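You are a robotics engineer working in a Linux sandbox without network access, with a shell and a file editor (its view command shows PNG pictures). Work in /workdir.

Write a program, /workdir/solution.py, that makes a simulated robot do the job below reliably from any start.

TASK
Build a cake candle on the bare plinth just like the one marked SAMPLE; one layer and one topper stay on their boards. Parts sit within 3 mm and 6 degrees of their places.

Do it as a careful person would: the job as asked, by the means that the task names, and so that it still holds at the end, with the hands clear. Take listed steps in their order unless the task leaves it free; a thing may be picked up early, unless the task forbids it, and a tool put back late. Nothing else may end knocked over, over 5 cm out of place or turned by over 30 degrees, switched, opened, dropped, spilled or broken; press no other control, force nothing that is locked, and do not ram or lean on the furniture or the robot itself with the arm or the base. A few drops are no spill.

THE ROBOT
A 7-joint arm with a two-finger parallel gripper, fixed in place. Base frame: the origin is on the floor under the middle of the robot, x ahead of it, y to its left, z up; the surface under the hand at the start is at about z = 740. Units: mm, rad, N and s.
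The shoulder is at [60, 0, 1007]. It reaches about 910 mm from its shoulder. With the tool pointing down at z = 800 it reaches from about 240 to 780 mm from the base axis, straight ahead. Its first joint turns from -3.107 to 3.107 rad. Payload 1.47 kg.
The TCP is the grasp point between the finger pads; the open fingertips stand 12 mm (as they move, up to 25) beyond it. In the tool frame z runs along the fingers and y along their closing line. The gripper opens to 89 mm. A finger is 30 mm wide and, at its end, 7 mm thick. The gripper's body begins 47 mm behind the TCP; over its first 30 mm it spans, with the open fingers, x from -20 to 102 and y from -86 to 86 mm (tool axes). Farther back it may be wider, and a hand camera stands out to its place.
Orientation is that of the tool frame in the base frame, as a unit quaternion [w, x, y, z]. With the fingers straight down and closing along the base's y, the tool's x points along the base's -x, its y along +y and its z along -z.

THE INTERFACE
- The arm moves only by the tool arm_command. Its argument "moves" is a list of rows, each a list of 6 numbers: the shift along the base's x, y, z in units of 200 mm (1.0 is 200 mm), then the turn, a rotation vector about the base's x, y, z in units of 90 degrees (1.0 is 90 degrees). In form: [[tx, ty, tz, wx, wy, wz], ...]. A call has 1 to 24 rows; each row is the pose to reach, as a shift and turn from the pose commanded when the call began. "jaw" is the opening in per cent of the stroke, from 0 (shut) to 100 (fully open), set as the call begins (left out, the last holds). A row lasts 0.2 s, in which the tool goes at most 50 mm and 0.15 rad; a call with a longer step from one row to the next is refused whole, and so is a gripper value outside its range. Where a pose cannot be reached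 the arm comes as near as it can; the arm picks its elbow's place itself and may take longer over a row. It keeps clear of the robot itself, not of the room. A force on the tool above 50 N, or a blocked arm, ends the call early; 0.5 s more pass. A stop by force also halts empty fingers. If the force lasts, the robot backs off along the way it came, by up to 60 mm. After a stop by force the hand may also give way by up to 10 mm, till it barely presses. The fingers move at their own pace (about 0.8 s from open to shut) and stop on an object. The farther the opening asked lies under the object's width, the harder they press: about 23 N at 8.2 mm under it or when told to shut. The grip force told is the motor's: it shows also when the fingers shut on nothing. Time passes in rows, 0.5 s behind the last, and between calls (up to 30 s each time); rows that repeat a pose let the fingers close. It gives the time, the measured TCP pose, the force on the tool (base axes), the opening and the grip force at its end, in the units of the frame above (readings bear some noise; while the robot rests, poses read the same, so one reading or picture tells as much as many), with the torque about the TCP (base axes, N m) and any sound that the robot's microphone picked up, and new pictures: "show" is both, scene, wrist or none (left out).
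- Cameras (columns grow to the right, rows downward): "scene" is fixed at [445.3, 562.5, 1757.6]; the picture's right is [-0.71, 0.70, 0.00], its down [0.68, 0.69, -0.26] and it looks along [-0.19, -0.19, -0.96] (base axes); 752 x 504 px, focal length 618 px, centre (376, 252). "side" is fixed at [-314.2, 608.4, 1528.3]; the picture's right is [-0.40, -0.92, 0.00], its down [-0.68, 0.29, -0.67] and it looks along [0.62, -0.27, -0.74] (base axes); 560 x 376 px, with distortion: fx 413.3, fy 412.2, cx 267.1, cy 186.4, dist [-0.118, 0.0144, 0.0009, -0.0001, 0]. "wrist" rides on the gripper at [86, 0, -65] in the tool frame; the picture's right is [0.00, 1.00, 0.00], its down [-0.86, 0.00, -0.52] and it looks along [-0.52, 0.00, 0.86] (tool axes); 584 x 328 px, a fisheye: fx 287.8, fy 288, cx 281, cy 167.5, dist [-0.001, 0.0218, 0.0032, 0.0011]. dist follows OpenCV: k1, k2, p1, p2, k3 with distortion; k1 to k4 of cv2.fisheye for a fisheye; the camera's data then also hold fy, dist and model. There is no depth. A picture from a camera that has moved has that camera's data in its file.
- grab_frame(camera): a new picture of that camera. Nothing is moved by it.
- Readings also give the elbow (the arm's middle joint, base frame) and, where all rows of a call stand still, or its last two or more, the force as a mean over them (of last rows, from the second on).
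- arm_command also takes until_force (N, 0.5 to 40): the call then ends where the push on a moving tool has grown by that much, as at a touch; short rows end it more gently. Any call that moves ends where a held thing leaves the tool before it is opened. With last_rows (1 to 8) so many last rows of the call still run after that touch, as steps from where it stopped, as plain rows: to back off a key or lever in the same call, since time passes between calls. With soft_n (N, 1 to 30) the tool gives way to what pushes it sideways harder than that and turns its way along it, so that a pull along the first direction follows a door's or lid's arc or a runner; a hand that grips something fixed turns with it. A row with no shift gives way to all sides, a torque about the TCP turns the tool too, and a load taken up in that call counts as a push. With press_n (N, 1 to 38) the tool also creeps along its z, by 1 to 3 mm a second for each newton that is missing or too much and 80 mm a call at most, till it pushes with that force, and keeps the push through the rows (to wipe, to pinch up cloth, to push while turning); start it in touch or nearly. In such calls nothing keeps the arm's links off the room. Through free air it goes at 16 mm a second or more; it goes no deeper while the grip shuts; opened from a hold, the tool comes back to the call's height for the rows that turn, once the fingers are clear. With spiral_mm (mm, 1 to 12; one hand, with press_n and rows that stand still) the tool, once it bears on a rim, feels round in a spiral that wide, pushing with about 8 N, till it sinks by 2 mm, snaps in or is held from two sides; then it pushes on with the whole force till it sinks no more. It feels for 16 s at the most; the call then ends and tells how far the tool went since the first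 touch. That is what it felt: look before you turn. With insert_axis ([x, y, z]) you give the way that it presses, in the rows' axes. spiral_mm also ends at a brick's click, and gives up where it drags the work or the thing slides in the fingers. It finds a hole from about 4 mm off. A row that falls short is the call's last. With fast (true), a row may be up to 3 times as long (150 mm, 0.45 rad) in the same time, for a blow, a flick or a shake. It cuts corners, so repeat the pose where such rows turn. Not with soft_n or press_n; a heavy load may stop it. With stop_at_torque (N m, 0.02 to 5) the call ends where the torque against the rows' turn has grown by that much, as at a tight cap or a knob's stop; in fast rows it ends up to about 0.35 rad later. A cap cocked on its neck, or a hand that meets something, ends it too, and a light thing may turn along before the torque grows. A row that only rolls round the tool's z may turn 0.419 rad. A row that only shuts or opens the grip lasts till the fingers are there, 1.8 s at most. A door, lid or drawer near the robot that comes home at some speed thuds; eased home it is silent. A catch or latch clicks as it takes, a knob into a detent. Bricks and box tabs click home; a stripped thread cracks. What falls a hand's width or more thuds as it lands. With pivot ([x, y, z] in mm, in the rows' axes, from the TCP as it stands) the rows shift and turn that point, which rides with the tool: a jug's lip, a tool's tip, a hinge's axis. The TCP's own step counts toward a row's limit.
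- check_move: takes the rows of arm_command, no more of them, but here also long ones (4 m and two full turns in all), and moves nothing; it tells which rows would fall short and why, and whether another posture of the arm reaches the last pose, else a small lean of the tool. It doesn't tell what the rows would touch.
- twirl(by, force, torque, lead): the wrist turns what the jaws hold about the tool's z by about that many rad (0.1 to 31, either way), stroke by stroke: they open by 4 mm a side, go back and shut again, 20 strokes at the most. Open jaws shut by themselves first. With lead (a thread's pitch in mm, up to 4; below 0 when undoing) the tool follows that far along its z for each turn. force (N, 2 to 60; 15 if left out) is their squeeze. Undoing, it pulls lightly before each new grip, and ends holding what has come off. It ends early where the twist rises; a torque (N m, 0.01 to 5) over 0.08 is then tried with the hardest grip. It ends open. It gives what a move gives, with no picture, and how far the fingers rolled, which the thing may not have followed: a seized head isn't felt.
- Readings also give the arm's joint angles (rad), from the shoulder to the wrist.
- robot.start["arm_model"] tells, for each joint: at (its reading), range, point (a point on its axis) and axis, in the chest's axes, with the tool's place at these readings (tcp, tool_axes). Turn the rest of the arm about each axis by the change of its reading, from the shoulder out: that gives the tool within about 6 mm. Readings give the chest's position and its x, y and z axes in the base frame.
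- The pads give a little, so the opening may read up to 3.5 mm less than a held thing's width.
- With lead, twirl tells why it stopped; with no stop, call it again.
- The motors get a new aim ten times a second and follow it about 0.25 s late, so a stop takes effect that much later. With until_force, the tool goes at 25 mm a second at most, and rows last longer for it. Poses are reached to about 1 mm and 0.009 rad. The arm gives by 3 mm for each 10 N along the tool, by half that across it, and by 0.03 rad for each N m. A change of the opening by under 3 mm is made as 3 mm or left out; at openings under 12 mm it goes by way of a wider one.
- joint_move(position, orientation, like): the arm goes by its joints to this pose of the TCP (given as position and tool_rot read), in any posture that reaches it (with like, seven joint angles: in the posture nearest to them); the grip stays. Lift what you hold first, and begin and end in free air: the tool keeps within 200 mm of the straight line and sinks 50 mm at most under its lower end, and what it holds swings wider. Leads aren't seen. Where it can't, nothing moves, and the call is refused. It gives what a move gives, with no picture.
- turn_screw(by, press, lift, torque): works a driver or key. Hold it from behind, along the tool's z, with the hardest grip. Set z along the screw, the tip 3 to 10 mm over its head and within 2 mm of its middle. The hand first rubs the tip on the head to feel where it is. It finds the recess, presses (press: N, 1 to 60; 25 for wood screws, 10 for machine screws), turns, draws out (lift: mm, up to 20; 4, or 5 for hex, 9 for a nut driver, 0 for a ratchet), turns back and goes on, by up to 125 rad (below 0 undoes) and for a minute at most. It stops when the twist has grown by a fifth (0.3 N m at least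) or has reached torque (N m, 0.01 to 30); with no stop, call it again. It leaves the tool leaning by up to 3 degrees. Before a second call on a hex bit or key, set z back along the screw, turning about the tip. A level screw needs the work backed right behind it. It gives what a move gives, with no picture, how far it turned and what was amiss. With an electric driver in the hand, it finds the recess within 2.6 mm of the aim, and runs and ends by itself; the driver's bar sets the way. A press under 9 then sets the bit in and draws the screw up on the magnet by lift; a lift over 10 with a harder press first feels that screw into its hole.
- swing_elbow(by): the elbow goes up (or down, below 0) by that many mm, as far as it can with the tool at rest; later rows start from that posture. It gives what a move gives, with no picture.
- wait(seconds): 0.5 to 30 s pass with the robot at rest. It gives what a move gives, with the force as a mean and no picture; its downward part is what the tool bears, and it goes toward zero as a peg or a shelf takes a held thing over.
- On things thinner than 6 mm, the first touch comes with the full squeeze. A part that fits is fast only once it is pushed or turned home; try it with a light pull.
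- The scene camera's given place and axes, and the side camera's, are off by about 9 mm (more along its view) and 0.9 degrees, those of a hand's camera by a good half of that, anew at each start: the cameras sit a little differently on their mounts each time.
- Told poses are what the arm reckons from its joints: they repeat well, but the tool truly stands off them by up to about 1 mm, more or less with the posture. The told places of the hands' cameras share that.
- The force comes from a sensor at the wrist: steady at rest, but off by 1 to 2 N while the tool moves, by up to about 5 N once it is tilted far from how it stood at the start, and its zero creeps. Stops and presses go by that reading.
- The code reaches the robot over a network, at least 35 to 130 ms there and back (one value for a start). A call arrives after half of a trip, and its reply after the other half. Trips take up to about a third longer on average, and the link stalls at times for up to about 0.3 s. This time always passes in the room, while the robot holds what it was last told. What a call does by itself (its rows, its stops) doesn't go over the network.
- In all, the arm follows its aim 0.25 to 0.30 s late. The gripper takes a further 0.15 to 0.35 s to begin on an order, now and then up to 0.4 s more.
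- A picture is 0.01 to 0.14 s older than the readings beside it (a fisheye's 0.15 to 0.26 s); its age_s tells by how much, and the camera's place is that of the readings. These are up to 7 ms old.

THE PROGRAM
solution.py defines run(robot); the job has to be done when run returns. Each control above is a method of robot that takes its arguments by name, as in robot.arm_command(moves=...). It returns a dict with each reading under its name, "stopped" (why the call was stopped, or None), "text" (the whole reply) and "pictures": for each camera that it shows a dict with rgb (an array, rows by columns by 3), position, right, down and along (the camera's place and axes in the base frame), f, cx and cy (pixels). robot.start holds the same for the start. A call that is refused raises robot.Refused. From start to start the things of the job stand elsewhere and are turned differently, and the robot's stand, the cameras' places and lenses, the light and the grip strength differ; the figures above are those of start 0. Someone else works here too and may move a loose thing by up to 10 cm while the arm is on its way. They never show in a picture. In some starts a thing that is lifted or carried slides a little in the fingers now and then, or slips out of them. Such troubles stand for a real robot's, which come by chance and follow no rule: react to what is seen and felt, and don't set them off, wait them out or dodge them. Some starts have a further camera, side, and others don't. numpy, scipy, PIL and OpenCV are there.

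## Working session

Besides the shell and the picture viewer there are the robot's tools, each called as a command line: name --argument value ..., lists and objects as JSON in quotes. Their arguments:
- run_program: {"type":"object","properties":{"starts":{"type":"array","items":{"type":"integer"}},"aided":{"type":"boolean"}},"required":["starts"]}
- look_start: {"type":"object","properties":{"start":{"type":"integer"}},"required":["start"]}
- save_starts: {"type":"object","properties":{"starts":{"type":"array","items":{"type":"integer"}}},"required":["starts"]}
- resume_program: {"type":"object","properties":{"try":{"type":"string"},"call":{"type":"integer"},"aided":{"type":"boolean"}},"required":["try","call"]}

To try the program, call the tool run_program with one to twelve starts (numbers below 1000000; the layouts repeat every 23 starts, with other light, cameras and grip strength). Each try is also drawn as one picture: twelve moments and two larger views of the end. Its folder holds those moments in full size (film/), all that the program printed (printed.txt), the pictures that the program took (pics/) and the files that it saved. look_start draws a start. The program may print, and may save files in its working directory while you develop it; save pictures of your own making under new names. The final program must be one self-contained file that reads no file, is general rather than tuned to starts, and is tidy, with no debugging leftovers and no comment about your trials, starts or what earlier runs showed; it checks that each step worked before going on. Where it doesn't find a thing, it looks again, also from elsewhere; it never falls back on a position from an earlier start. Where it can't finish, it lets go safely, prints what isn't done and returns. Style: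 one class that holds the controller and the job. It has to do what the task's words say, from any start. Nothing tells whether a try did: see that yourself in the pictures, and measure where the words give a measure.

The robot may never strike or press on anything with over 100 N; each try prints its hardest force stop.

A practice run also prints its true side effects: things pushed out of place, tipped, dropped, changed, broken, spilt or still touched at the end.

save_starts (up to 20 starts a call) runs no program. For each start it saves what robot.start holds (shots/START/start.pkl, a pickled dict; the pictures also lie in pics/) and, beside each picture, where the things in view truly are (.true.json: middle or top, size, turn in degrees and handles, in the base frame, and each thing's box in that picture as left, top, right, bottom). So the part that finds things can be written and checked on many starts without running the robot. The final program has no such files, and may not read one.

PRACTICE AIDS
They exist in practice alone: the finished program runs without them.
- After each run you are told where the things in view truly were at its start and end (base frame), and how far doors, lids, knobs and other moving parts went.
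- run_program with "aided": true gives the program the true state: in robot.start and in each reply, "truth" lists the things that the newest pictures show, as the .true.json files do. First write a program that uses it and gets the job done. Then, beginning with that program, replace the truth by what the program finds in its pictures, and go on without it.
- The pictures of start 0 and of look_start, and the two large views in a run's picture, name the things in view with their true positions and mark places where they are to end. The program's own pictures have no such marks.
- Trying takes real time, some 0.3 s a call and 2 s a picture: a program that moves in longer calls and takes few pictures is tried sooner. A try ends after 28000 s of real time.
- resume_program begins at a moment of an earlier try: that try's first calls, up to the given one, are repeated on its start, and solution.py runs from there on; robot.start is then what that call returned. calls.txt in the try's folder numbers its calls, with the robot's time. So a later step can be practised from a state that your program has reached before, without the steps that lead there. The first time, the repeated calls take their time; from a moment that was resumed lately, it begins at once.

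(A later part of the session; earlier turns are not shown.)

run_program --starts '[406,407,409,410,411,412,413,414]' --aided true

```text
start 406: the program ran to its end; ended at 534 s after 308 calls; force stops 0; side effects: cake white was dropped, not set down; cake cream was dropped, not set down; cake yellow was dropped, not set down; picture: runs/032_start406/film.png
truly, at the start (base frame, mm): cake plinth middle [394.0, 488.0, 791.0], turned -134.0 degrees; brown wax layer middle [596.0, 363.0, 758.0], turned -47.0 degrees; pink wax layer middle [480.0, 253.0, 758.0], turned -47.0 degrees; yellow wax layer middle [195.0, 608.0, 758.0], turned -41.0 degrees; cream wax layer middle [538.0, 308.0, 758.0], turned -47.0 degrees; white wax layer middle [247.0, 669.0, 758.0], turned -41.0 degrees; cream swirl middle [152.0, 558.0, 761.0], turned -41.0 degrees; cream swirl middle [432.0, 207.0, 761.0], turned -47.0 degrees; wax macaron middle [468.0, 169.0, 756.0], turned -47.0 degrees; wax heart middle [396.0, 245.0, 759.0], turned -47.0 degrees; wax strawberry middle [113.0, 592.0, 759.0], turned -41.0 degrees; macaron layer board middle [513.0, 284.0, 751.0], turned -47.0 degrees
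truly, at the end (base frame, mm): cake plinth middle [394.0, 488.0, 791.0], turned -134.0 degrees; brown wax layer middle [394.0, 488.0, 762.0], turned 46.0 degrees; pink wax layer middle [394.0, 488.0, 774.0], turned 46.0 degrees; yellow wax layer middle [394.0, 489.0, 786.0], turned -134.0 degrees; cream wax layer middle [394.0, 489.0, 798.0], turned 46.0 degrees; white wax layer middle [394.0, 489.0, 810.0], turned -134.0 degrees; cream swirl middle [152.0, 558.0, 761.0], turned -41.0 degrees; cream swirl middle [432.0, 207.0, 761.0], turned -47.0 degrees; wax macaron middle [468.0, 169.0, 756.0], turned -47.0 degrees; wax heart middle [396.0, 245.0, 759.0], turned -47.0 degrees; wax strawberry middle [113.0, 592.0, 759.0], turned -41.0 degrees; wax blueberry middle [192.0, 524.0, 756.0], turned -41.0 degrees; strawberry layer board middle [225.0, 643.0, 751.0], turned -41.0 degrees; macaron layer board middle [513.0, 284.0, 751.0], turned -47.0 degrees; green wax layer middle [300.0, 729.0, 758.0], turned -41.0 degrees; sample cake candle middle [593.0, 599.0, 791.0], turned -27.0 degrees
The cake candle is finished.
t 534.3 cpu 65 calls 309

start 407: the program ran to its end; ended at 1376 s after 702 calls; force stops 0; side effects: none; picture: runs/032_start407/film.png
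truly, at the start (base frame, mm): cake plinth middle [380.0, 497.0, 791.0], turned -78.0 degrees; brown wax layer middle [587.0, 377.0, 758.0], turned -23.0 degrees; pink wax layer middle [524.0, 230.0, 758.0], turned -23.0 degrees; yellow wax layer middle [139.0, 595.0, 758.0], turned -40.0 degrees; cream wax layer middle [556.0, 303.0, 758.0], turned -23.0 degrees; white wax layer middle [190.0, 656.0, 758.0], turned -40.0 degrees; cream swirl middle [96.0, 545.0, 761.0], turned -40.0 degrees; cream swirl middle [498.0, 169.0, 761.0], turned -23.0 degrees; wax macaron middle [546.0, 149.0, 756.0], turned -23.0 degrees; wax heart middle [451.0, 189.0, 759.0], turned -23.0 degrees; wax strawberry middle [56.0, 579.0, 759.0], turned -40.0 degrees; macaron layer board middle [542.0, 272.0, 751.0], turned -23.0 degrees
truly, at the end (base frame, mm): cake plinth middle [380.0, 497.0, 791.0], turned -78.0 degrees; brown wax layer middle [380.0, 497.0, 762.0], turned -78.0 degrees; pink wax layer middle [380.0, 497.0, 774.0], turned -77.0 degrees; yellow wax layer middle [381.0, 498.0, 786.0], turned -78.0 degrees; cream wax layer middle [313.0, 490.0, 765.0], turned -75.0 degrees; white wax layer middle [190.0, 656.0, 758.0], turned -40.0 degrees; cream swirl middle [96.0, 545.0, 761.0], turned -40.0 degrees; cream swirl middle [498.0, 169.0, 761.0], turned -23.0 degrees; wax macaron middle [546.0, 149.0, 756.0], turned -23.0 degrees; wax heart middle [451.0, 189.0, 759.0], turned -23.0 degrees; wax strawberry middle [56.0, 579.0, 759.0], turned -40.0 degrees; sample cake candle middle [492.0, 625.0, 791.0], turned -56.0 degrees; wax blueberry middle [135.0, 511.0, 756.0], turned -40.0 degrees; strawberry layer board middle [168.0, 630.0, 751.0], turned -40.0 degrees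; green wax layer middle [242.0, 717.0, 758.0], turned -40.0 degrees; macaron layer board middle [542.0, 272.0, 751.0], turned -23.0 degrees
FAILED cream 209
Not done: these parts are not in place: cream, white, heart, strawberry, macaron, swirl, swirl.
t 1375.8 cpu 432 calls 703

start 409: the program ran to its end; ended at 313 s after 160 calls; force stops 0; side effects: none; picture: runs/032_start409/film.png
truly, at the start (base frame, mm): cake plinth middle [397.0, 471.0, 791.0], turned -119.0 degrees; brown wax layer middle [538.0, 370.0, 758.0], turned -24.0 degrees; pink wax layer middle [472.0, 224.0, 758.0], turned -24.0 degrees; yellow wax layer middle [177.0, 604.0, 758.0], turned -62.0 degrees; cream wax layer middle [505.0, 297.0, 758.0], turned -24.0 degrees; white wax layer middle [248.0, 642.0, 758.0], turned -62.0 degrees; cream swirl middle [119.0, 573.0, 761.0], turned -62.0 degrees; cream swirl middle [445.0, 164.0, 761.0], turned -24.0 degrees; wax macaron middle [493.0, 143.0, 756.0], turned -24.0 degrees; wax heart middle [398.0, 186.0, 759.0], turned -24.0 degrees; wax strawberry middle [95.0, 618.0, 759.0], turned -62.0 degrees; wax blueberry middle [144.0, 527.0, 756.0], turned -62.0 degrees; strawberry layer board middle [218.0, 626.0, 751.0], turned -62.0 degrees
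truly, at the end (base frame, mm): cake plinth middle [397.0, 471.0, 791.0], turned -119.0 degrees; brown wax layer middle [461.0, 434.0, 754.0], turned 66.0 degrees; pink wax layer middle [472.0, 224.0, 758.0], turned -24.0 degrees; yellow wax layer middle [177.0, 604.0, 758.0], turned -62.0 degrees; cream wax layer middle [505.0, 297.0, 758.0], turned -24.0 degrees; white wax layer middle [248.0, 642.0, 758.0], turned -62.0 degrees; cream swirl middle [119.0, 573.0, 761.0], turned -62.0 degrees; cream swirl middle [445.0, 164.0, 761.0], turned -24.0 degrees; wax macaron middle [493.0, 143.0, 756.0], turned -24.0 degrees; wax heart middle [398.0, 186.0, 759.0], turned -24.0 degrees; wax strawberry middle [95.0, 618.0, 759.0], turned -62.0 degrees; macaron layer board middle [491.0, 266.0, 751.0], turned -24.0 degrees; wax blueberry middle [144.0, 527.0, 756.0], turned -62.0 degrees; strawberry layer board middle [218.0, 626.0, 751.0], turned -62.0 degrees; sample cake candle middle [554.0, 599.0, 791.0], turned -61.0 degrees; green wax layer middle [318.0, 680.0, 758.0], turned -62.0 degrees
FAILED brown 42
Not done: these parts are not in place: brown, pink, yellow, cream, white, heart, strawberry, macaron, swirl, swirl.
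t 313.1 cpu 94 calls 161

start 410: the program ran to its end; ended at 440 s after 255 calls; force stops 0; side effects: none; picture: runs/032_start410/film.png
truly, at the start (base frame, mm): cake plinth middle [335.0, 493.0, 791.0], turned -40.0 degrees; brown wax layer middle [611.0, 313.0, 758.0], turned -64.0 degrees; pink wax layer middle [467.0, 243.0, 758.0], turned -64.0 degrees; yellow wax layer middle [91.0, 564.0, 758.0], turned -48.0 degrees; cream wax layer middle [539.0, 278.0, 758.0], turned -64.0 degrees; white wax layer middle [151.0, 618.0, 758.0], turned -48.0 degrees; cream swirl middle [42.0, 520.0, 761.0], turned -48.0 degrees; cream swirl middle [407.0, 214.0, 761.0], turned -64.0 degrees; wax macaron middle [430.0, 168.0, 756.0], turned -64.0 degrees; wax heart middle [385.0, 261.0, 759.0], turned -64.0 degrees; wax strawberry middle [7.0, 559.0, 759.0], turned -48.0 degrees; wax blueberry middle [77.0, 481.0, 756.0], turned -48.0 degrees; strawberry layer board middle [125.0, 595.0, 751.0], turned -48.0 degrees; green wax layer middle [210.0, 671.0, 758.0], turned -48.0 degrees; sample cake candle middle [475.0, 576.0, 791.0], turned -72.0 degrees; macaron layer board middle [508.0, 263.0, 751.0], turned -64.0 degrees
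truly, at the end (base frame, mm): cake plinth middle [335.0, 493.0, 791.0], turned -40.0 degrees; brown wax layer middle [335.0, 494.0, 762.0], turned -41.0 degrees; pink wax layer middle [335.0, 494.0, 774.0], turned -41.0 degrees; yellow wax layer middle [335.0, 493.0, 786.0], turned -41.0 degrees; cream wax layer middle [335.0, 494.0, 798.0], turned -41.0 degrees; white wax layer middle [335.0, 493.0, 810.0], turned -41.0 degrees; cream swirl middle [42.0, 520.0, 761.0], turned -48.0 degrees; cream swirl middle [407.0, 214.0, 761.0], turned -64.0 degrees; wax macaron middle [430.0, 168.0, 756.0], turned -64.0 degrees; wax heart middle [385.0, 261.0, 759.0], turned -64.0 degrees; wax strawberry middle [7.0, 559.0, 759.0], turned -48.0 degrees; wax blueberry middle [77.0, 481.0, 756.0], turned -48.0 degrees; strawberry layer board middle [125.0, 595.0, 751.0], turned -48.0 degrees; green wax layer middle [210.0, 671.0, 758.0], turned -48.0 degrees; sample cake candle middle [475.0, 576.0, 791.0], turned -72.0 degrees; macaron layer board middle [508.0, 263.0, 751.0], turned -64.0 degrees
The cake candle is finished.
t 440.3 cpu 46 calls 256

start 411: the program ran to its end; ended at 378 s after 225 calls; force stops 0; side effects: none; picture: runs/032_start411/film.png
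truly, at the start (base frame, mm): cake plinth middle [425.0, 519.0, 791.0], turned 19.0 degrees; brown wax layer middle [610.0, 455.0, 758.0], turned -44.0 degrees; pink wax layer middle [499.0, 340.0, 758.0], turned -44.0 degrees; yellow wax layer middle [183.0, 680.0, 758.0], turned -33.0 degrees; cream wax layer middle [555.0, 398.0, 758.0], turned -44.0 degrees; white wax layer middle [227.0, 747.0, 758.0], turned -33.0 degrees; cream swirl middle [147.0, 624.0, 761.0], turned -33.0 degrees; cream swirl middle [454.0, 292.0, 761.0], turned -44.0 degrees; wax macaron middle [491.0, 256.0, 756.0], turned -44.0 degrees; wax heart middle [416.0, 328.0, 759.0], turned -44.0 degrees; wax strawberry middle [103.0, 653.0, 759.0], turned -33.0 degrees; macaron layer board middle [531.0, 373.0, 751.0], turned -44.0 degrees; wax blueberry middle [190.0, 596.0, 756.0], turned -33.0 degrees
truly, at the end (base frame, mm): cake plinth middle [425.0, 519.0, 791.0], turned 19.0 degrees; brown wax layer middle [425.0, 519.0, 762.0], turned 19.0 degrees; pink wax layer middle [424.0, 519.0, 774.0], turned 19.0 degrees; yellow wax layer middle [425.0, 519.0, 786.0], turned 18.0 degrees; cream wax layer middle [425.0, 519.0, 798.0], turned 19.0 degrees; white wax layer middle [425.0, 520.0, 810.0], turned 19.0 degrees; cream swirl middle [147.0, 624.0, 761.0], turned -33.0 degrees; cream swirl middle [454.0, 292.0, 761.0], turned -44.0 degrees; wax macaron middle [491.0, 256.0, 756.0], turned -44.0 degrees; wax heart middle [416.0, 328.0, 759.0], turned -44.0 degrees; wax strawberry middle [103.0, 653.0, 759.0], turned -33.0 degrees; wax blueberry middle [190.0, 596.0, 756.0], turned -33.0 degrees; macaron layer board middle [531.0, 373.0, 751.0], turned -44.0 degrees; strawberry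 layer board middle [208.0, 718.0, 751.0], turned -33.0 degrees; sample cake candle middle [537.0, 727.0, 791.0], turned -62.0 degrees; green wax layer middle [271.0, 813.0, 758.0], turned -33.0 degrees
The cake candle is finished.
t 377.8 cpu 45 calls 226

start 412: the program ran to its end; ended at 573 s after 338 calls; force stops 0; side effects: none; picture: runs/032_start412/film.png
truly, at the start (base frame, mm): cake plinth middle [425.0, 370.0, 791.0], turned 28.0 degrees; brown wax layer middle [693.0, 255.0, 758.0], turned -66.0 degrees; pink wax layer middle [546.0, 190.0, 758.0], turned -66.0 degrees; yellow wax layer middle [183.0, 498.0, 758.0], turned -50.0 degrees; cream wax layer middle [619.0, 222.0, 758.0], turned -66.0 degrees; white wax layer middle [244.0, 549.0, 758.0], turned -50.0 degrees; cream swirl middle [132.0, 456.0, 761.0], turned -50.0 degrees; cream swirl middle [486.0, 163.0, 761.0], turned -66.0 degrees; wax macaron middle [507.0, 116.0, 756.0], turned -66.0 degrees; wax heart middle [465.0, 211.0, 759.0], turned -66.0 degrees; wax strawberry middle [48.0, 525.0, 756.0], turned 131.0 degrees; macaron layer board middle [588.0, 209.0, 751.0], turned -66.0 degrees; brass candle cup middle [875.0, -62.0, 756.0], turned -45.0 degrees
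truly, at the end (base frame, mm): cake plinth middle [425.0, 370.0, 791.0], turned 28.0 degrees; brown wax layer middle [425.0, 370.0, 762.0], turned 28.0 degrees; pink wax layer middle [425.0, 370.0, 774.0], turned 28.0 degrees; yellow wax layer middle [426.0, 371.0, 786.0], turned -152.0 degrees; cream wax layer middle [426.0, 370.0, 798.0], turned 28.0 degrees; white wax layer middle [426.0, 371.0, 810.0], turned -152.0 degrees; cream swirl middle [132.0, 456.0, 761.0], turned -50.0 degrees; cream swirl middle [486.0, 163.0, 761.0], turned -66.0 degrees; wax macaron middle [507.0, 116.0, 756.0], turned -66.0 degrees; wax heart middle [465.0, 211.0, 759.0], turned -66.0 degrees; wax strawberry middle [48.0, 525.0, 756.0], turned 131.0 degrees; wax blueberry middle [165.0, 416.0, 756.0], turned -50.0 degrees; strawberry layer board middle [218.0, 527.0, 751.0], turned -50.0 degrees; green wax layer middle [305.0, 601.0, 758.0], turned -50.0 degrees; macaron layer board middle [588.0, 209.0, 751.0], turned -66.0 degrees; sample cake candle middle [537.0, 535.0, 791.0], turned -19.0 degrees
The cake candle is finished.
t 573.4 cpu 79 calls 339

start 413: the program ran to its end; ended at 408 s after 232 calls; force stops 0; side effects: none; picture: runs/032_start413/film.png
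truly, at the start (base frame, mm): cake plinth middle [292.0, 405.0, 791.0], turned -43.0 degrees; brown wax layer middle [585.0, 293.0, 758.0], turned -61.0 degrees; pink wax layer middle [445.0, 216.0, 758.0], turned -61.0 degrees; yellow wax layer middle [112.0, 510.0, 758.0], turned -43.0 degrees; cream wax layer middle [515.0, 254.0, 758.0], turned -61.0 degrees; white wax layer middle [167.0, 568.0, 758.0], turned -43.0 degrees; cream swirl middle [67.0, 462.0, 761.0], turned -43.0 degrees; cream swirl middle [387.0, 184.0, 761.0], turned -61.0 degrees; wax macaron middle [412.0, 139.0, 756.0], turned -61.0 degrees; wax heart middle [362.0, 230.0, 759.0], turned -61.0 degrees; wax strawberry middle [29.0, 497.0, 759.0], turned -43.0 degrees; sample cake candle middle [445.0, 580.0, 791.0], turned -51.0 degrees; macaron layer board middle [485.0, 238.0, 751.0], turned -61.0 degrees; wax blueberry middle [104.0, 426.0, 756.0], turned -43.0 degrees; green wax layer middle [222.0, 626.0, 758.0], turned -43.0 degrees; strawberry layer board middle [144.0, 543.0, 751.0], turned -43.0 degrees
truly, at the end (base frame, mm): cake plinth middle [292.0, 405.0, 791.0], turned -42.0 degrees; brown wax layer middle [292.0, 405.0, 762.0], turned -42.0 degrees; pink wax layer middle [292.0, 405.0, 774.0], turned -42.0 degrees; yellow wax layer middle [292.0, 406.0, 786.0], turned -43.0 degrees; cream wax layer middle [292.0, 405.0, 798.0], turned -42.0 degrees; white wax layer middle [292.0, 406.0, 810.0], turned -43.0 degrees; cream swirl middle [67.0, 462.0, 761.0], turned -43.0 degrees; cream swirl middle [387.0, 184.0, 761.0], turned -61.0 degrees; wax macaron middle [412.0, 139.0, 756.0], turned -61.0 degrees; wax heart middle [362.0, 230.0, 759.0], turned -58.0 degrees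; wax strawberry middle [29.0, 497.0, 759.0], turned -43.0 degrees; wax blueberry middle [104.0, 426.0, 756.0], turned -43.0 degrees; strawberry layer board middle [144.0, 543.0, 751.0], turned -43.0 degrees; macaron layer board middle [485.0, 238.0, 751.0], turned -61.0 degrees; green wax layer middle [222.0, 626.0, 758.0], turned -43.0 degrees; sample cake candle middle [445.0, 580.0, 791.0], turned -51.0 degrees
The cake candle is finished.
t 407.8 cpu 40 calls 233

start 414: the program ran to its end; ended at 535 s after 315 calls; force stops 0; side effects: none; picture: runs/032_start414/film.png
truly, at the start (base frame, mm): cake plinth middle [406.0, 480.0, 791.0], turned -131.0 degrees; brown wax layer middle [548.0, 394.0, 758.0], turned -36.0 degrees; pink wax layer middle [455.0, 264.0, 758.0], turned -36.0 degrees; yellow wax layer middle [150.0, 637.0, 758.0], turned -57.0 degrees; cream wax layer middle [502.0, 329.0, 758.0], turned -36.0 degrees; white wax layer middle [217.0, 681.0, 758.0], turned -57.0 degrees; cream swirl middle [95.0, 600.0, 761.0], turned -57.0 degrees; cream swirl middle [417.0, 210.0, 761.0], turned -36.0 degrees; wax macaron middle [459.0, 180.0, 756.0], turned -36.0 degrees; wax heart middle [374.0, 240.0, 759.0], turned -36.0 degrees; wax strawberry middle [66.0, 644.0, 759.0], turned -57.0 degrees; macaron layer board middle [482.0, 301.0, 751.0], turned -36.0 degrees; sample cake candle middle [500.0, 621.0, 791.0], turned -53.0 degrees
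truly, at the end (base frame, mm): cake plinth middle [337.0, 452.0, 791.0], turned -129.0 degrees; brown wax layer middle [337.0, 452.0, 762.0], turned 52.0 degrees; pink wax layer middle [337.0, 451.0, 774.0], turned 51.0 degrees; yellow wax layer middle [338.0, 452.0, 786.0], turned -129.0 degrees; cream wax layer middle [337.0, 452.0, 798.0], turned 51.0 degrees; white wax layer middle [338.0, 452.0, 810.0], turned -129.0 degrees; cream swirl middle [95.0, 600.0, 761.0], turned -57.0 degrees; cream swirl middle [417.0, 210.0, 761.0], turned -36.0 degrees; wax macaron middle [459.0, 180.0, 756.0], turned -36.0 degrees; wax heart middle [375.0, 240.0, 759.0], turned -36.0 degrees; wax strawberry middle [66.0, 644.0, 759.0], turned -57.0 degrees; wax blueberry middle [123.0, 557.0, 756.0], turned -57.0 degrees; macaron layer board middle [482.0, 301.0, 751.0], turned -36.0 degrees; strawberry layer board middle [188.0, 662.0, 751.0], turned -57.0 degrees; sample cake candle middle [500.0, 621.0, 791.0], turned -53.0 degrees; green wax layer middle [284.0, 725.0, 758.0], turned -57.0 degrees
The cake candle is finished.
t 535.2 cpu 66 calls 316
```

```bash
cd /workdir && ls && wc -l src/*.py && cat nn.sh && ls -d tries/032* 2>/dev/null | head -20
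```

```text
build.py
cache
cache2
cal0.py
cfg.py
cfg_lay.py
cfg_lay2.py
cfg_top.py
col1.py
col2.py
core.py
data.py
dev.py
drops.py
dry.py
e1.py
e2.py
e3.py
e4.py
e5.py
e6.py
e7.py
geo.py
lay.py
lg.py
lib0.py
looks.py
m004.npy
mk2.py
mkcache.py
mont.py
mover.py
nn.sh
nt.sh
pics
rec.py
res.py
runs
sh.py
shots
solution.py
src
src_v1
src_v2
src_v3
start0
stress.py
t1.py
t10.py
t11.py
t12.py
t13.py
t14.py
t15.py
t16.py
t2.py
t20.py
t21.py
t22.py
t23.py
t24.py
t25.py
t26.py
t27.py
t28.py
t29.py
t3.py
t30.py
t31.py
t32.py
t33.py
t34.py
t35.py
t36.py
t37.py
t38.py
t39.py
t4.py
t40.py
t41.py
t42.py
t43.py
t44.py
t45.py
t46.py
t47.py
t48.py
t49.py
t5.py
t50.py
t51.py
t52.py
t53.py
t54.py
t55.py
t56.py
t57.py
t58.py
t59.py
t6.py
t60.py
t61.py
t62.py
t63.py
t64.py
t65.py
t66.py
t67.py
t68.py
t7.py
t8.py
t9.py
tr.py
v
  282 src/s0.py
  154 src/s1.py
   74 src/s2.py
  111 src/s3.py
  182 src/s4.py
  119 src/s5.py
  162 src/s6.py
  315 src/s7.py
  107 src/s8.py
 1506 total
#!/bin/bash
# nn.sh run from to
awk -v a=$2 -v b=$3 '$1>=a && $1<=b' $(ls -d runs/*$1|tail -1)/notes.txt | grep -v -E " plinth \(|measured| seat " | sed -e 's/\.0\([],]\)/\1/g' -e 's/## Setback: the/##/' -e 's/   truth/T/' | uniq -f1 | cut -c1-${4:-120}
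```

```bash
cd /workdir && cat src/s0.py src/s1.py
```

```text
"""Builds a copy of the sample cake candle on the bare plinth.

Lengths are in mm, angles in rad, and a pose is a 4 x 4 matrix in the base frame. A part's
origin is the middle of the face that it stands on, with z up and x along its longer side.
"""
import contextlib
import functools
import itertools
from types import SimpleNamespace as Record

import cv2
import numpy as np
from scipy import ndimage, optimize, spatial
from scipy.spatial.transform import Rotation

# The arm and the hand.
STROKE = 89.0
STRAIGHTEST_ELBOW = 0.68
FINGERS = [0, 1, 4, 5]      # which of the hand's boxes are the fingers
CAMERA_DOWN = 0.54          # the tool's pitch at which the wrist camera looks straight down
MAP_STEP = 2.5
APPROACH = 45.0             # the length of the guarded way down to a part
TOUCH = 7.0                 # the force, in N, that ends a guarded move
PICK_PLAY, RELEASE_PLAY = 14.0, 7.0     # how much wider than a part the fingers open

# The kit.
TABLE_HEIGHT = 740.0
BOARD = np.array([168.0, 296.0, 12.0])
PLINTH = np.array([172.0, 80.0, 16.0])
LAYER = np.array([136.0, 50.0, 12.0])
WICKS = (-26.0, 26.0)
WICK_LENGTH = 87.0
PEG_HOLES = (0.0, -52.0, 52.0)
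PEG_LENGTH = 9.0
NARROWEST_TOPPER = 12.0
LAYER_COUNT = 5

# Where the camera goes: distances and bearings of the usual and of a wider survey, and the views
# of the plinth as a turn of the hand and the camera's place ahead of, beside and above it.
SURVEYS = ((400, 530, 660, 790), (-0.55, 0.0, 0.55)), ((720, 590, 460), (-0.8, -0.27, 0.27, 0.8))
PLINTH_VIEWS = ((0.0, 0, 70, 225), (-1.2, 115, 0, 195), (-2.4, 120, 0, 200), (0.0, 165, 0, 200),
                (0.0, 0, -70, 225), (1.2, 52, 0, 215), (2.4, 115, 0, 195))

# Tolerances of the job, and how often a part is tried.
PLACE_ERROR = 3.0
TURN_ERROR = np.radians(6)
TRIES = 12

LAYERS = ("brown", "pink", "yellow", "cream", "white", "green")
PEGGED = ("heart", "strawberry", "macaron", "blueberry")

# Logarithms of brightness, red/green and blue/green, less those of the grey table.
COLOURS = {
    "brown": (-0.7, 0.345, -0.21), "pink": (0.1, 0.42, 0.15), "yellow": (-0.1, 0.19, -0.82),
    "cream": (0.3, 0.07, -0.21), "white": (0.3, 0.02, -0.01), "green": (-0.1, -0.23, -0.36),
    "heart": (-0.2, 0.76, 0.34), "strawberry": (-0.8, 1.2, -0.08), "macaron": (0.0, 0.27, 0.49),
    "blueberry": (-0.6, -0.22, 0.46), "swirl": (0.0, 0.06, -0.095),
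    "wood": (-0.7, 0.3, -0.255), "table": (0.0, 0.0, 0.0),
}
# Radius against height of the round toppers, and of the heart's foot.
PROFILES = {
    "swirl": ((7.5, 0), (10.2, 2), (11, 4.5), (9.8, 8.5), (7.8, 12.5), (3.6, 18)),
    "strawberry": ((5.5, 0), (8.8, 3), (10.4, 8), (9.8, 13), (7.4, 18.5), (2.8, 24)),
    "macaron": ((8.5, 0), (10.8, 2.5), (10.9, 10), (10.8, 14.5), (8, 17), (2, 18)),
    "blueberry": ((4.5, 0), (8, 3.5), (9.4, 8.5), (8.6, 13), (6.5, 16.5)),
    "heart": ((6.3, 0), (6.3, 2)),
    "lump": ((15, 10),),        # what any topper fits into, however it lies
}
# The tilts at which a topper comes to rest when it isn't upright.
RESTING_TILTS = {"swirl": (90, 128), "strawberry": (101,), "macaron": (90, 140, 180),
                 "blueberry": (100, 150, 180), "heart": (92, 180)}

UP = np.array([0.0, 0.0, 1.0])
MOTIONS = np.eye(6)
OUTWARD = np.array([(np.cos(angle), np.sin(angle)) for angle in np.radians(range(0, 360, 8))])


class Setback(Exception):
    """Something went otherwise than planned; the step is worth another try."""


def shift(x=0.0, y=0.0, z=0.0):
    frame = np.eye(4)
    frame[:3, 3] = x, y, z
    return frame


def turn(x=0.0, y=0.0, z=0.0):
    frame = np.eye(4)
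    frame[:3, :3] = cv2.Rodrigues(np.array([x, y, z], float))[0]
    return frame


def pose(axes, position):
    frame = shift(*position)
    frame[:3, :3] = axes
    return frame


def apply(frame, points):
    return np.asarray(points) @ frame[:3, :3].T + frame[:3, 3]


def offset(start, goal):
    """The shift and the rotation vector, in base axes, that lead from one pose to another."""
    rotation = Rotation.from_matrix(goal[:3, :3] @ start[:3, :3].T)
    return goal[:3, 3] - start[:3, 3], rotation.as_rotvec()


def gap(first, second):
    return np.linalg.norm(first[:3, 3] - second[:3, 3])


def heading(frame):
    return np.arctan2(frame[1, 0], frame[0, 0])


def tilt(frame):
    return np.arccos(np.clip(frame[2, 2], -1, 1))


def turn_between(first, second):
    cosine = (np.vdot(first[:3, :3], second[:3, :3]) - 1) / 2
    return np.arccos(np.clip(cosine, -1, 1))


def camera_pose(picture):
    axes = np.transpose([picture[axis] for axis in ("right", "down", "along")])
    return pose(Rotation.from_matrix(axes).as_matrix(), picture["position"])


def hand_axes(bearing, pitch):
    """The tool pointing down, with its camera towards `bearing`, then pitched that way."""
    return turn(z=bearing) @ turn(x=np.pi) @ turn(y=pitch)


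def direction(angle):
    return np.stack([np.cos(angle), np.sin(angle), np.zeros_like(angle)], -1)


def circle(count):
    return direction(np.arange(count) * 2 * np.pi / count)


def grid(*axes):
    return np.stack(np.meshgrid(*axes, indexing="ij"), -1).astype(float)


def peak(score):
    """The row and column of a map's maximum, to a fraction of a cell; None if on the border."""
    row, column = np.unravel_index(score.argmax(), score.shape)
    if not (0 < row < score.shape[0] - 1 and 0 < column < score.shape[1] - 1):
        return None
    before, middle, after = np.c_[score[row - 1:row + 2, column], score[row, column - 1:column + 2]]
    return (row, column) + (before - after) / (2 * (before + after - 2 * middle) - 1e-12)


def box_points(low, high, step):
    """Points on the faces of a box."""
    counts = (np.subtract(high, low) / step).astype(int) + 2
    points = grid(*map(np.linspace, low, high, counts)).reshape(-1, 3)
    return points[((points == low) | (points == high)).any(1)]


def outline(points):
    return cv2.convexHull(np.float32(points[:, :2]))


def distance_to(polygon, points):
    """How near points come to an outline, seen from above; below zero inside it."""
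    return -max(cv2.pointPolygonTest(polygon, (x, y), True) for x, y, _ in points)


def slab(size, below=0.0):
    """The corners of a box that stands on the origin, sunk by so much."""
    return box_points(size * (-0.5, -0.5, 0), size * (0.5, 0.5, 1), np.inf) - below * UP


def fingertip(opening):
    """How far the fingertips stand beyond the TCP."""
    return np.sqrt(55.0 ** 2 - (opening / 2 - 9.035) ** 2) - 30.04


def backed_off(tool, way):
    """The tool moved upwards, but square to its closing line, so that the pads rub on nothing."""
    up = UP - tool[:3, 1] * tool[2, 1]
    return shift(*way * up / np.linalg.norm(up)) @ tool


def hand_boxes(opening):
    """The hand as boxes (low corner, high corner) in the tool frame, the fingers first."""
    half, tip = opening / 2, fingertip(opening)
    one_side = np.array([[(-15, half, tip - 14), (15, half + 8, tip)],
                         [(-15, half, tip - 36), (15, half + 16, tip - 14)],
                         [(-20, half, -47), (20, half + 30, tip - 36)],
                         [(-10, half, -85), (10, 61 + 0.29 * opening, tip - 50)]])
    other_side = np.sort(one_side * (1, -1, 1), axis=1)
    body = [[(-20, -58, -77), (20, 58, -47)], [(-40, -58, -190), (40, 58, -77)],
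            [(-60, -60, -290), (60, 60, -190)]]
    camera = [[(30, -22, -130), (105, 22, -56)]]
    return np.concatenate([one_side, other_side, body, camera])


@functools.lru_cache(None)
def hand_points(*openings):
    """Points on the fingers and on the rest of the hand, at each of these openings."""
    boxes = np.array([hand_boxes(opening) for opening in openings])
    parts = (boxes[:, FINGERS], 2.5), (np.delete(boxes, FINGERS, axis=1), 8)
    return [np.unique(np.concatenate([box_points(*box, step) for box in part.reshape(-1, 2, 3)]),
                      axis=0) for part, step in parts]


@functools.lru_cache(None)
def shape(kind):
    """Points on a part's surface, in its own frame."""
    if kind in LAYERS:
        points = box_points(LAYER * (-0.5, -0.5, 0), LAYER * (0.5, 0.5, 1), 4)
        return points[np.linalg.norm(np.maximum(np.abs(points[:, :2]) - (58, 15), 0), axis=1) < 11]
    radii, heights = np.transpose(PROFILES[kind])
    levels = np.union1d(heights, np.arange(0, heights[-1], 3))
    rings = [circle(24) * np.interp(level, heights, radii) + level * UP for level in levels]
    if kind == "heart":
        rings += [circle(24)[:, [0, 2, 1]] * radius + (x, y, 17) for x in (-5.6, 5.6)
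                  for y, radius in ((-6, 3.6), (-3.5, 6), (3.5, 6), (6, 3.6))]
    if kind in PEGGED:
        rings += [circle(12) * radius - UP * PEG_LENGTH * share
                  for radius, share in ((3.5, 0.4), (3.5, 0.85), (2.4, 1))]
    return np.concatenate(rings)


def spins(kind):
    """The turns about its own axis that leave a part looking the same."""
    count = 2 if kind in LAYERS or kind == "heart" else 24
    return np.array([turn(z=angle) for angle in np.arange(count) * 2 * np.pi / count])


@functools.lru_cache(None)
def grips(kind):
    """The ways to hold a part, the safest first: the risk, its width, and the tool in its frame."""
    places, pitches, asides = [0], np.arange(-4, 17) * 0.2, (0, -5, 5, -9, 9, -12, 12)
    if kind in LAYERS:
        places, pitches, asides = np.arange(-45, 46, 15), np.arange(-2, 5) * 0.15, [0]
        edge = shift(0, LAYER[1] / 2 - 5, LAYER[2] / 2) @ turn(x=-np.pi / 2)
        faces = [(LAYER[1], shift(z=9) @ turn(x=roll)) for roll in (0, -0.12, 0.12)]
        faces += [(LAYER[2], edge @ spin) for spin in spins(kind)]
    elif kind == "heart":
        faces = [(12, shift(z=13)), (23, shift(z=17) @ turn(z=np.pi / 2))]
    else:
        radius, height = max(PROFILES[kind])
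        faces = [(2 * radius, shift(z=height))]
    ways = []
    for (rank, (width, face)), along, pitch, aside, depth in itertools.product(
            enumerate(faces), places, pitches, asides, (10, 7.5, 6, 4.5, 3)):
        pad = min(15 - abs(aside), depth)
        risk = 2 * abs(pitch) + abs(along) / 25 + 6 / pad + abs(aside) / 50 + 1.5 * bool(rank)
        grasp = shift(along) @ face @ hand_axes(0, pitch)
        ways.append((risk, width, grasp @ shift(-aside, 0, depth - fingertip(width))))
    return sorted(ways, key=lambda way: way[0])


def key_points(kind):
    """What is looked for in a picture: a layer's wick holes, or the middle of a topper."""
    return grid(WICKS, [0], LAYER[2:]).reshape(2, 3) if kind in LAYERS else np.array([10 * UP])


def likeness(colours, kind):
    """From 0 to 1, how well colours suit a kind of thing, lit or shaded; 0 where unseen."""
    light, *tint = COLOURS[kind]
    hue = np.linalg.norm(colours[..., 1:] - tint, axis=-1) / (0.03 + 0.2 * np.hypot(*tint))
    shade = np.maximum(np.abs(colours[..., 0] - light + 0.15) - 0.55, 0) / 0.2
    return np.nan_to_num(np.exp(-(hue ** 2 + shade ** 2) / 2))


def ring_mean(image, inner, outer, step, side=(0, 0)):
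    """The mean over a ring round each cell of a map, or over the ring's half on one side."""
    span = np.arange(-int(outer / step), int(outer / step) + 1) * step
    cells = grid(span, span)
    radius = np.linalg.norm(cells, axis=-1)
    ring = (inner <= radius) & (radius <= outer) & (cells @ side >= 0)
    return cv2.filter2D(np.float32(image), -1, np.float32(ring / ring.sum()))


class CakeBuilder:
    """The arm's controller and the job."""

    def __init__(self, robot):
        self.robot = robot
        self.state = robot.start
        self.arm = robot.start["arm_model"]
        self.chest = pose(np.transpose(self.state["chest axes"]), self.state["chest position"])
        self.shoulder = apply(self.chest, self.arm["point"][1])
        x, y, z = self.arm["tool_axes"] @ np.subtract(self.arm["point"][5], self.arm["tcp"])
        links = np.linalg.norm(np.diff(self.arm["point"][1::2], axis=0), axis=1)
        self.wrist, self.arm_length = z * UP, links.sum() + np.hypot(x, y)
        self.lens = robot.start["pictures"]["wrist"]
        self.mount = self.told_mount = np.linalg.inv(self.tool) @ camera_pose(self.lens)
        self.table = TABLE_HEIGHT
        self.table_colour = np.zeros(3, np.float32)
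        self.plinth = self.sample = self.granite = self.bare = self.held = None
        self.boards, self.parts, self.steps = [], [], []
        self.homes = {}             # by kind, where the hand first took a part
        self.setbacks = 0
        self.dbg2 = []

    # ---------------------------------------------------------------- the arm

    @property
    def tool(self):
        w, x, y, z = self.state["tool_rot"]
        return pose(Rotation.from_quat([x, y, z, w]).as_matrix(), self.state["position"])

    def bearing(self, point):
        return np.arctan2(point[1] - self.shoulder[1], point[0] - self.shoulder[0])

    def forward(self, joints):
        """The tool's pose and the Jacobian at these joint angles."""
        frame, points, axes = self.chest, [], []
        changes = joints - self.arm["at"]
        for point, axis, change in zip(self.arm["point"], self.arm["axis"], changes):
            points.append(apply(frame, point))
            axes.append(frame[:3, :3] @ axis)
            joint = turn(*np.multiply(axis, change))
            joint[:3, 3] = point - joint[:3, :3] @ point
            frame = frame @ joint
        tool = frame @ pose(np.transpose(self.arm["tool_axes"]), self.arm["tcp"])
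        return tool, np.c_[np.cross(axes, tool[:3, 3] - points), axes].T

    def solve(self, goal):
        """Joint angles that reach a pose with the elbow up and room to spare, or None."""
        if np.linalg.norm(apply(goal, self.wrist) - self.shoulder) > self.arm_length:
            return None
        # The last joint keeps well off its stops till setbacks call for every way there is.
        spare = np.r_[np.full(6, 0.06), 0.36 if self.setbacks < 2 else -0.1]
        low, high = np.transpose(self.arm["range"]) + (spare, -spare)
        weights = np.repeat([1 / 300, 1], 3)
        for wrist_roll in (0.0, 2.2, -2.2):
            joints = np.array([self.bearing(goal[:3, 3]), 0.4, 0, 1.8, wrist_roll, 1.2, 0])
            joints[6] = heading(np.linalg.inv(self.forward(joints)[0]) @ goal)
            for _ in range(20):
                tool, jacobian = self.forward(joints)
                error = np.concatenate(offset(tool, goal)) * weights
                if np.linalg.norm(error) < 1e-3:
                    joints = (joints + np.pi) % (2 * np.pi) - np.pi
                    if joints[5] > 0.3 and np.all((low < joints) & (joints < high)):
                        return joints
                    break
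                jacobian = np.delete(jacobian, 2, axis=1) * weights[:, None]
                step = np.linalg.solve(jacobian.T @ jacobian + 1e-4 * np.eye(6), jacobian.T @ error)
                joints += np.insert(step, 2, 0) / max(1, np.abs(step).max() / 0.6)
                joints[3] = max(joints[3], STRAIGHTEST_ELBOW)
        return None

    def within_reach(self, goal):
        """The pose, drawn towards the shoulder by as much as the arm needs."""
        inward = -direction(self.bearing(goal[:3, 3]))
        for back in range(0, 200, 5):
            if self.solve(shift(*back * inward) @ goal) is not None:
                return shift(*back * inward) @ goal
        return goal

    def raised(self, tool, hold=None):
        """The pose, lifted so that the hand and its load would pass over the wicks."""
        points, hold = list(hand_points(20, STROKE)), hold or self.held
        if hold:
            points.append(apply(np.linalg.inv(hold.grasp), shape(hold.part.kind)))
        lowest = (np.concatenate(points) @ tool[2, :3]).min() + tool[2, 3]
        return shift(z=max(self.table + PLINTH[2] + WICK_LENGTH + 10 - lowest, 0)) @ tool

    def update(self, reply):
        """Takes in the readings after a move, and notices when the load has been lost."""
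        self.state = reply
        if self.held and reply["gripper_width"] < self.held.reading - 6:
            part, self.held = self.held.part, None
            part.pose, part.dropped = shift(*self.tool[:2, 3], self.table + BOARD[2] / 2), True
            raise Setback(f"the {part.kind} part slipped out of the fingers")

    def command(self, poses, **options):
        offsets = [offset(self.tool, goal) for goal in poses]
        rows = [np.r_[way / 200, rotation / (np.pi / 2)].tolist() for way, rotation in offsets]
        self.update(self.robot.arm_command(moves=rows, **options))

    def move(self, *goals, pace=40.0, settle=1, **options):
        """Goes through the goals on straight lines; tells how far from the last it ends."""
        poses, start = [], self.tool
        for goal in goals:
            way, rotation = offset(start, goal)
            rows = int(max(np.linalg.norm(way) / pace, np.linalg.norm(rotation) / 0.125)) + 1
            for share in np.linspace(0, 1, rows + 1)[1:]:
                axes = (turn(*rotation * share) @ start)[:3, :3]
                poses.append(pose(axes, start[:3, 3] + way * share))
            start = goal
        poses += [start] * settle
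        for first in range(0, len(poses), 24):
            self.command(poses[first:first + 24], **options)
            if self.state["stopped"] or gap(self.tool, poses[first:first + 24][-1]) > 8:
                break
        return gap(self.tool, start)

    def set_opening(self, opening):
        self.command([self.tool] * 3, jaw=float(np.clip(100 * opening / STROKE, 0, 100)))

    def rise(self):
        clear = self.raised(self.tool)
        if gap(clear, self.tool) > 2 and self.move(self.within_reach(clear), settle=0) > 8:
            raise Setback("the hand could not rise")

    def repose(self, goal, joints):
        """Goes by the joints to a pose well above the goal, so as to bring the elbow up again."""
        start, goal = (self.within_reach(shift(z=55) @ end) for end in (self.tool, goal))
        self.move(start, settle=0)
        x, y, z, w = Rotation.from_matrix(goal[:3, :3]).as_quat()
        with contextlib.suppress(self.robot.Refused):
            self.update(self.robot.joint_move(position=goal[:3, 3].tolist(),
                                              orientation=[w, x, y, z], like=joints.tolist()))

    def travel(self, goal, opening=None):
        """Goes up, across by way of the joints' own path, and down to a pose in free air."""
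        over = self.within_reach(self.raised(goal))
        joints = self.solve(over)
        if joints is None:
            raise Setback("a pose is out of reach")
        options = {} if opening is None else {"jaw": min(100 * opening / STROKE, 100.0)}
        self.rise()
        for again in (False, True):
            if again or abs(self.state["joint angles"][2]) > 0.6:
                self.repose(over, joints)
            start = np.array(self.state["joint angles"])
            shares = np.linspace(0, 1, int(np.abs(joints - start).max() / 0.5) + 2)[1:-1]
            way = [self.raised(self.forward(start + (joints - start) * s)[0]) for s in shares]
            if self.move(*way, over, settle=2, **options) < 3 and turn_between(self.tool, over) < 0.03:
                break
        else:
            raise Setback("the arm did not get where it was going")
        if gap(over, goal) > 1 and self.move(goal, settle=2) > 3:
            raise Setback("the arm was held up on its way down")
```

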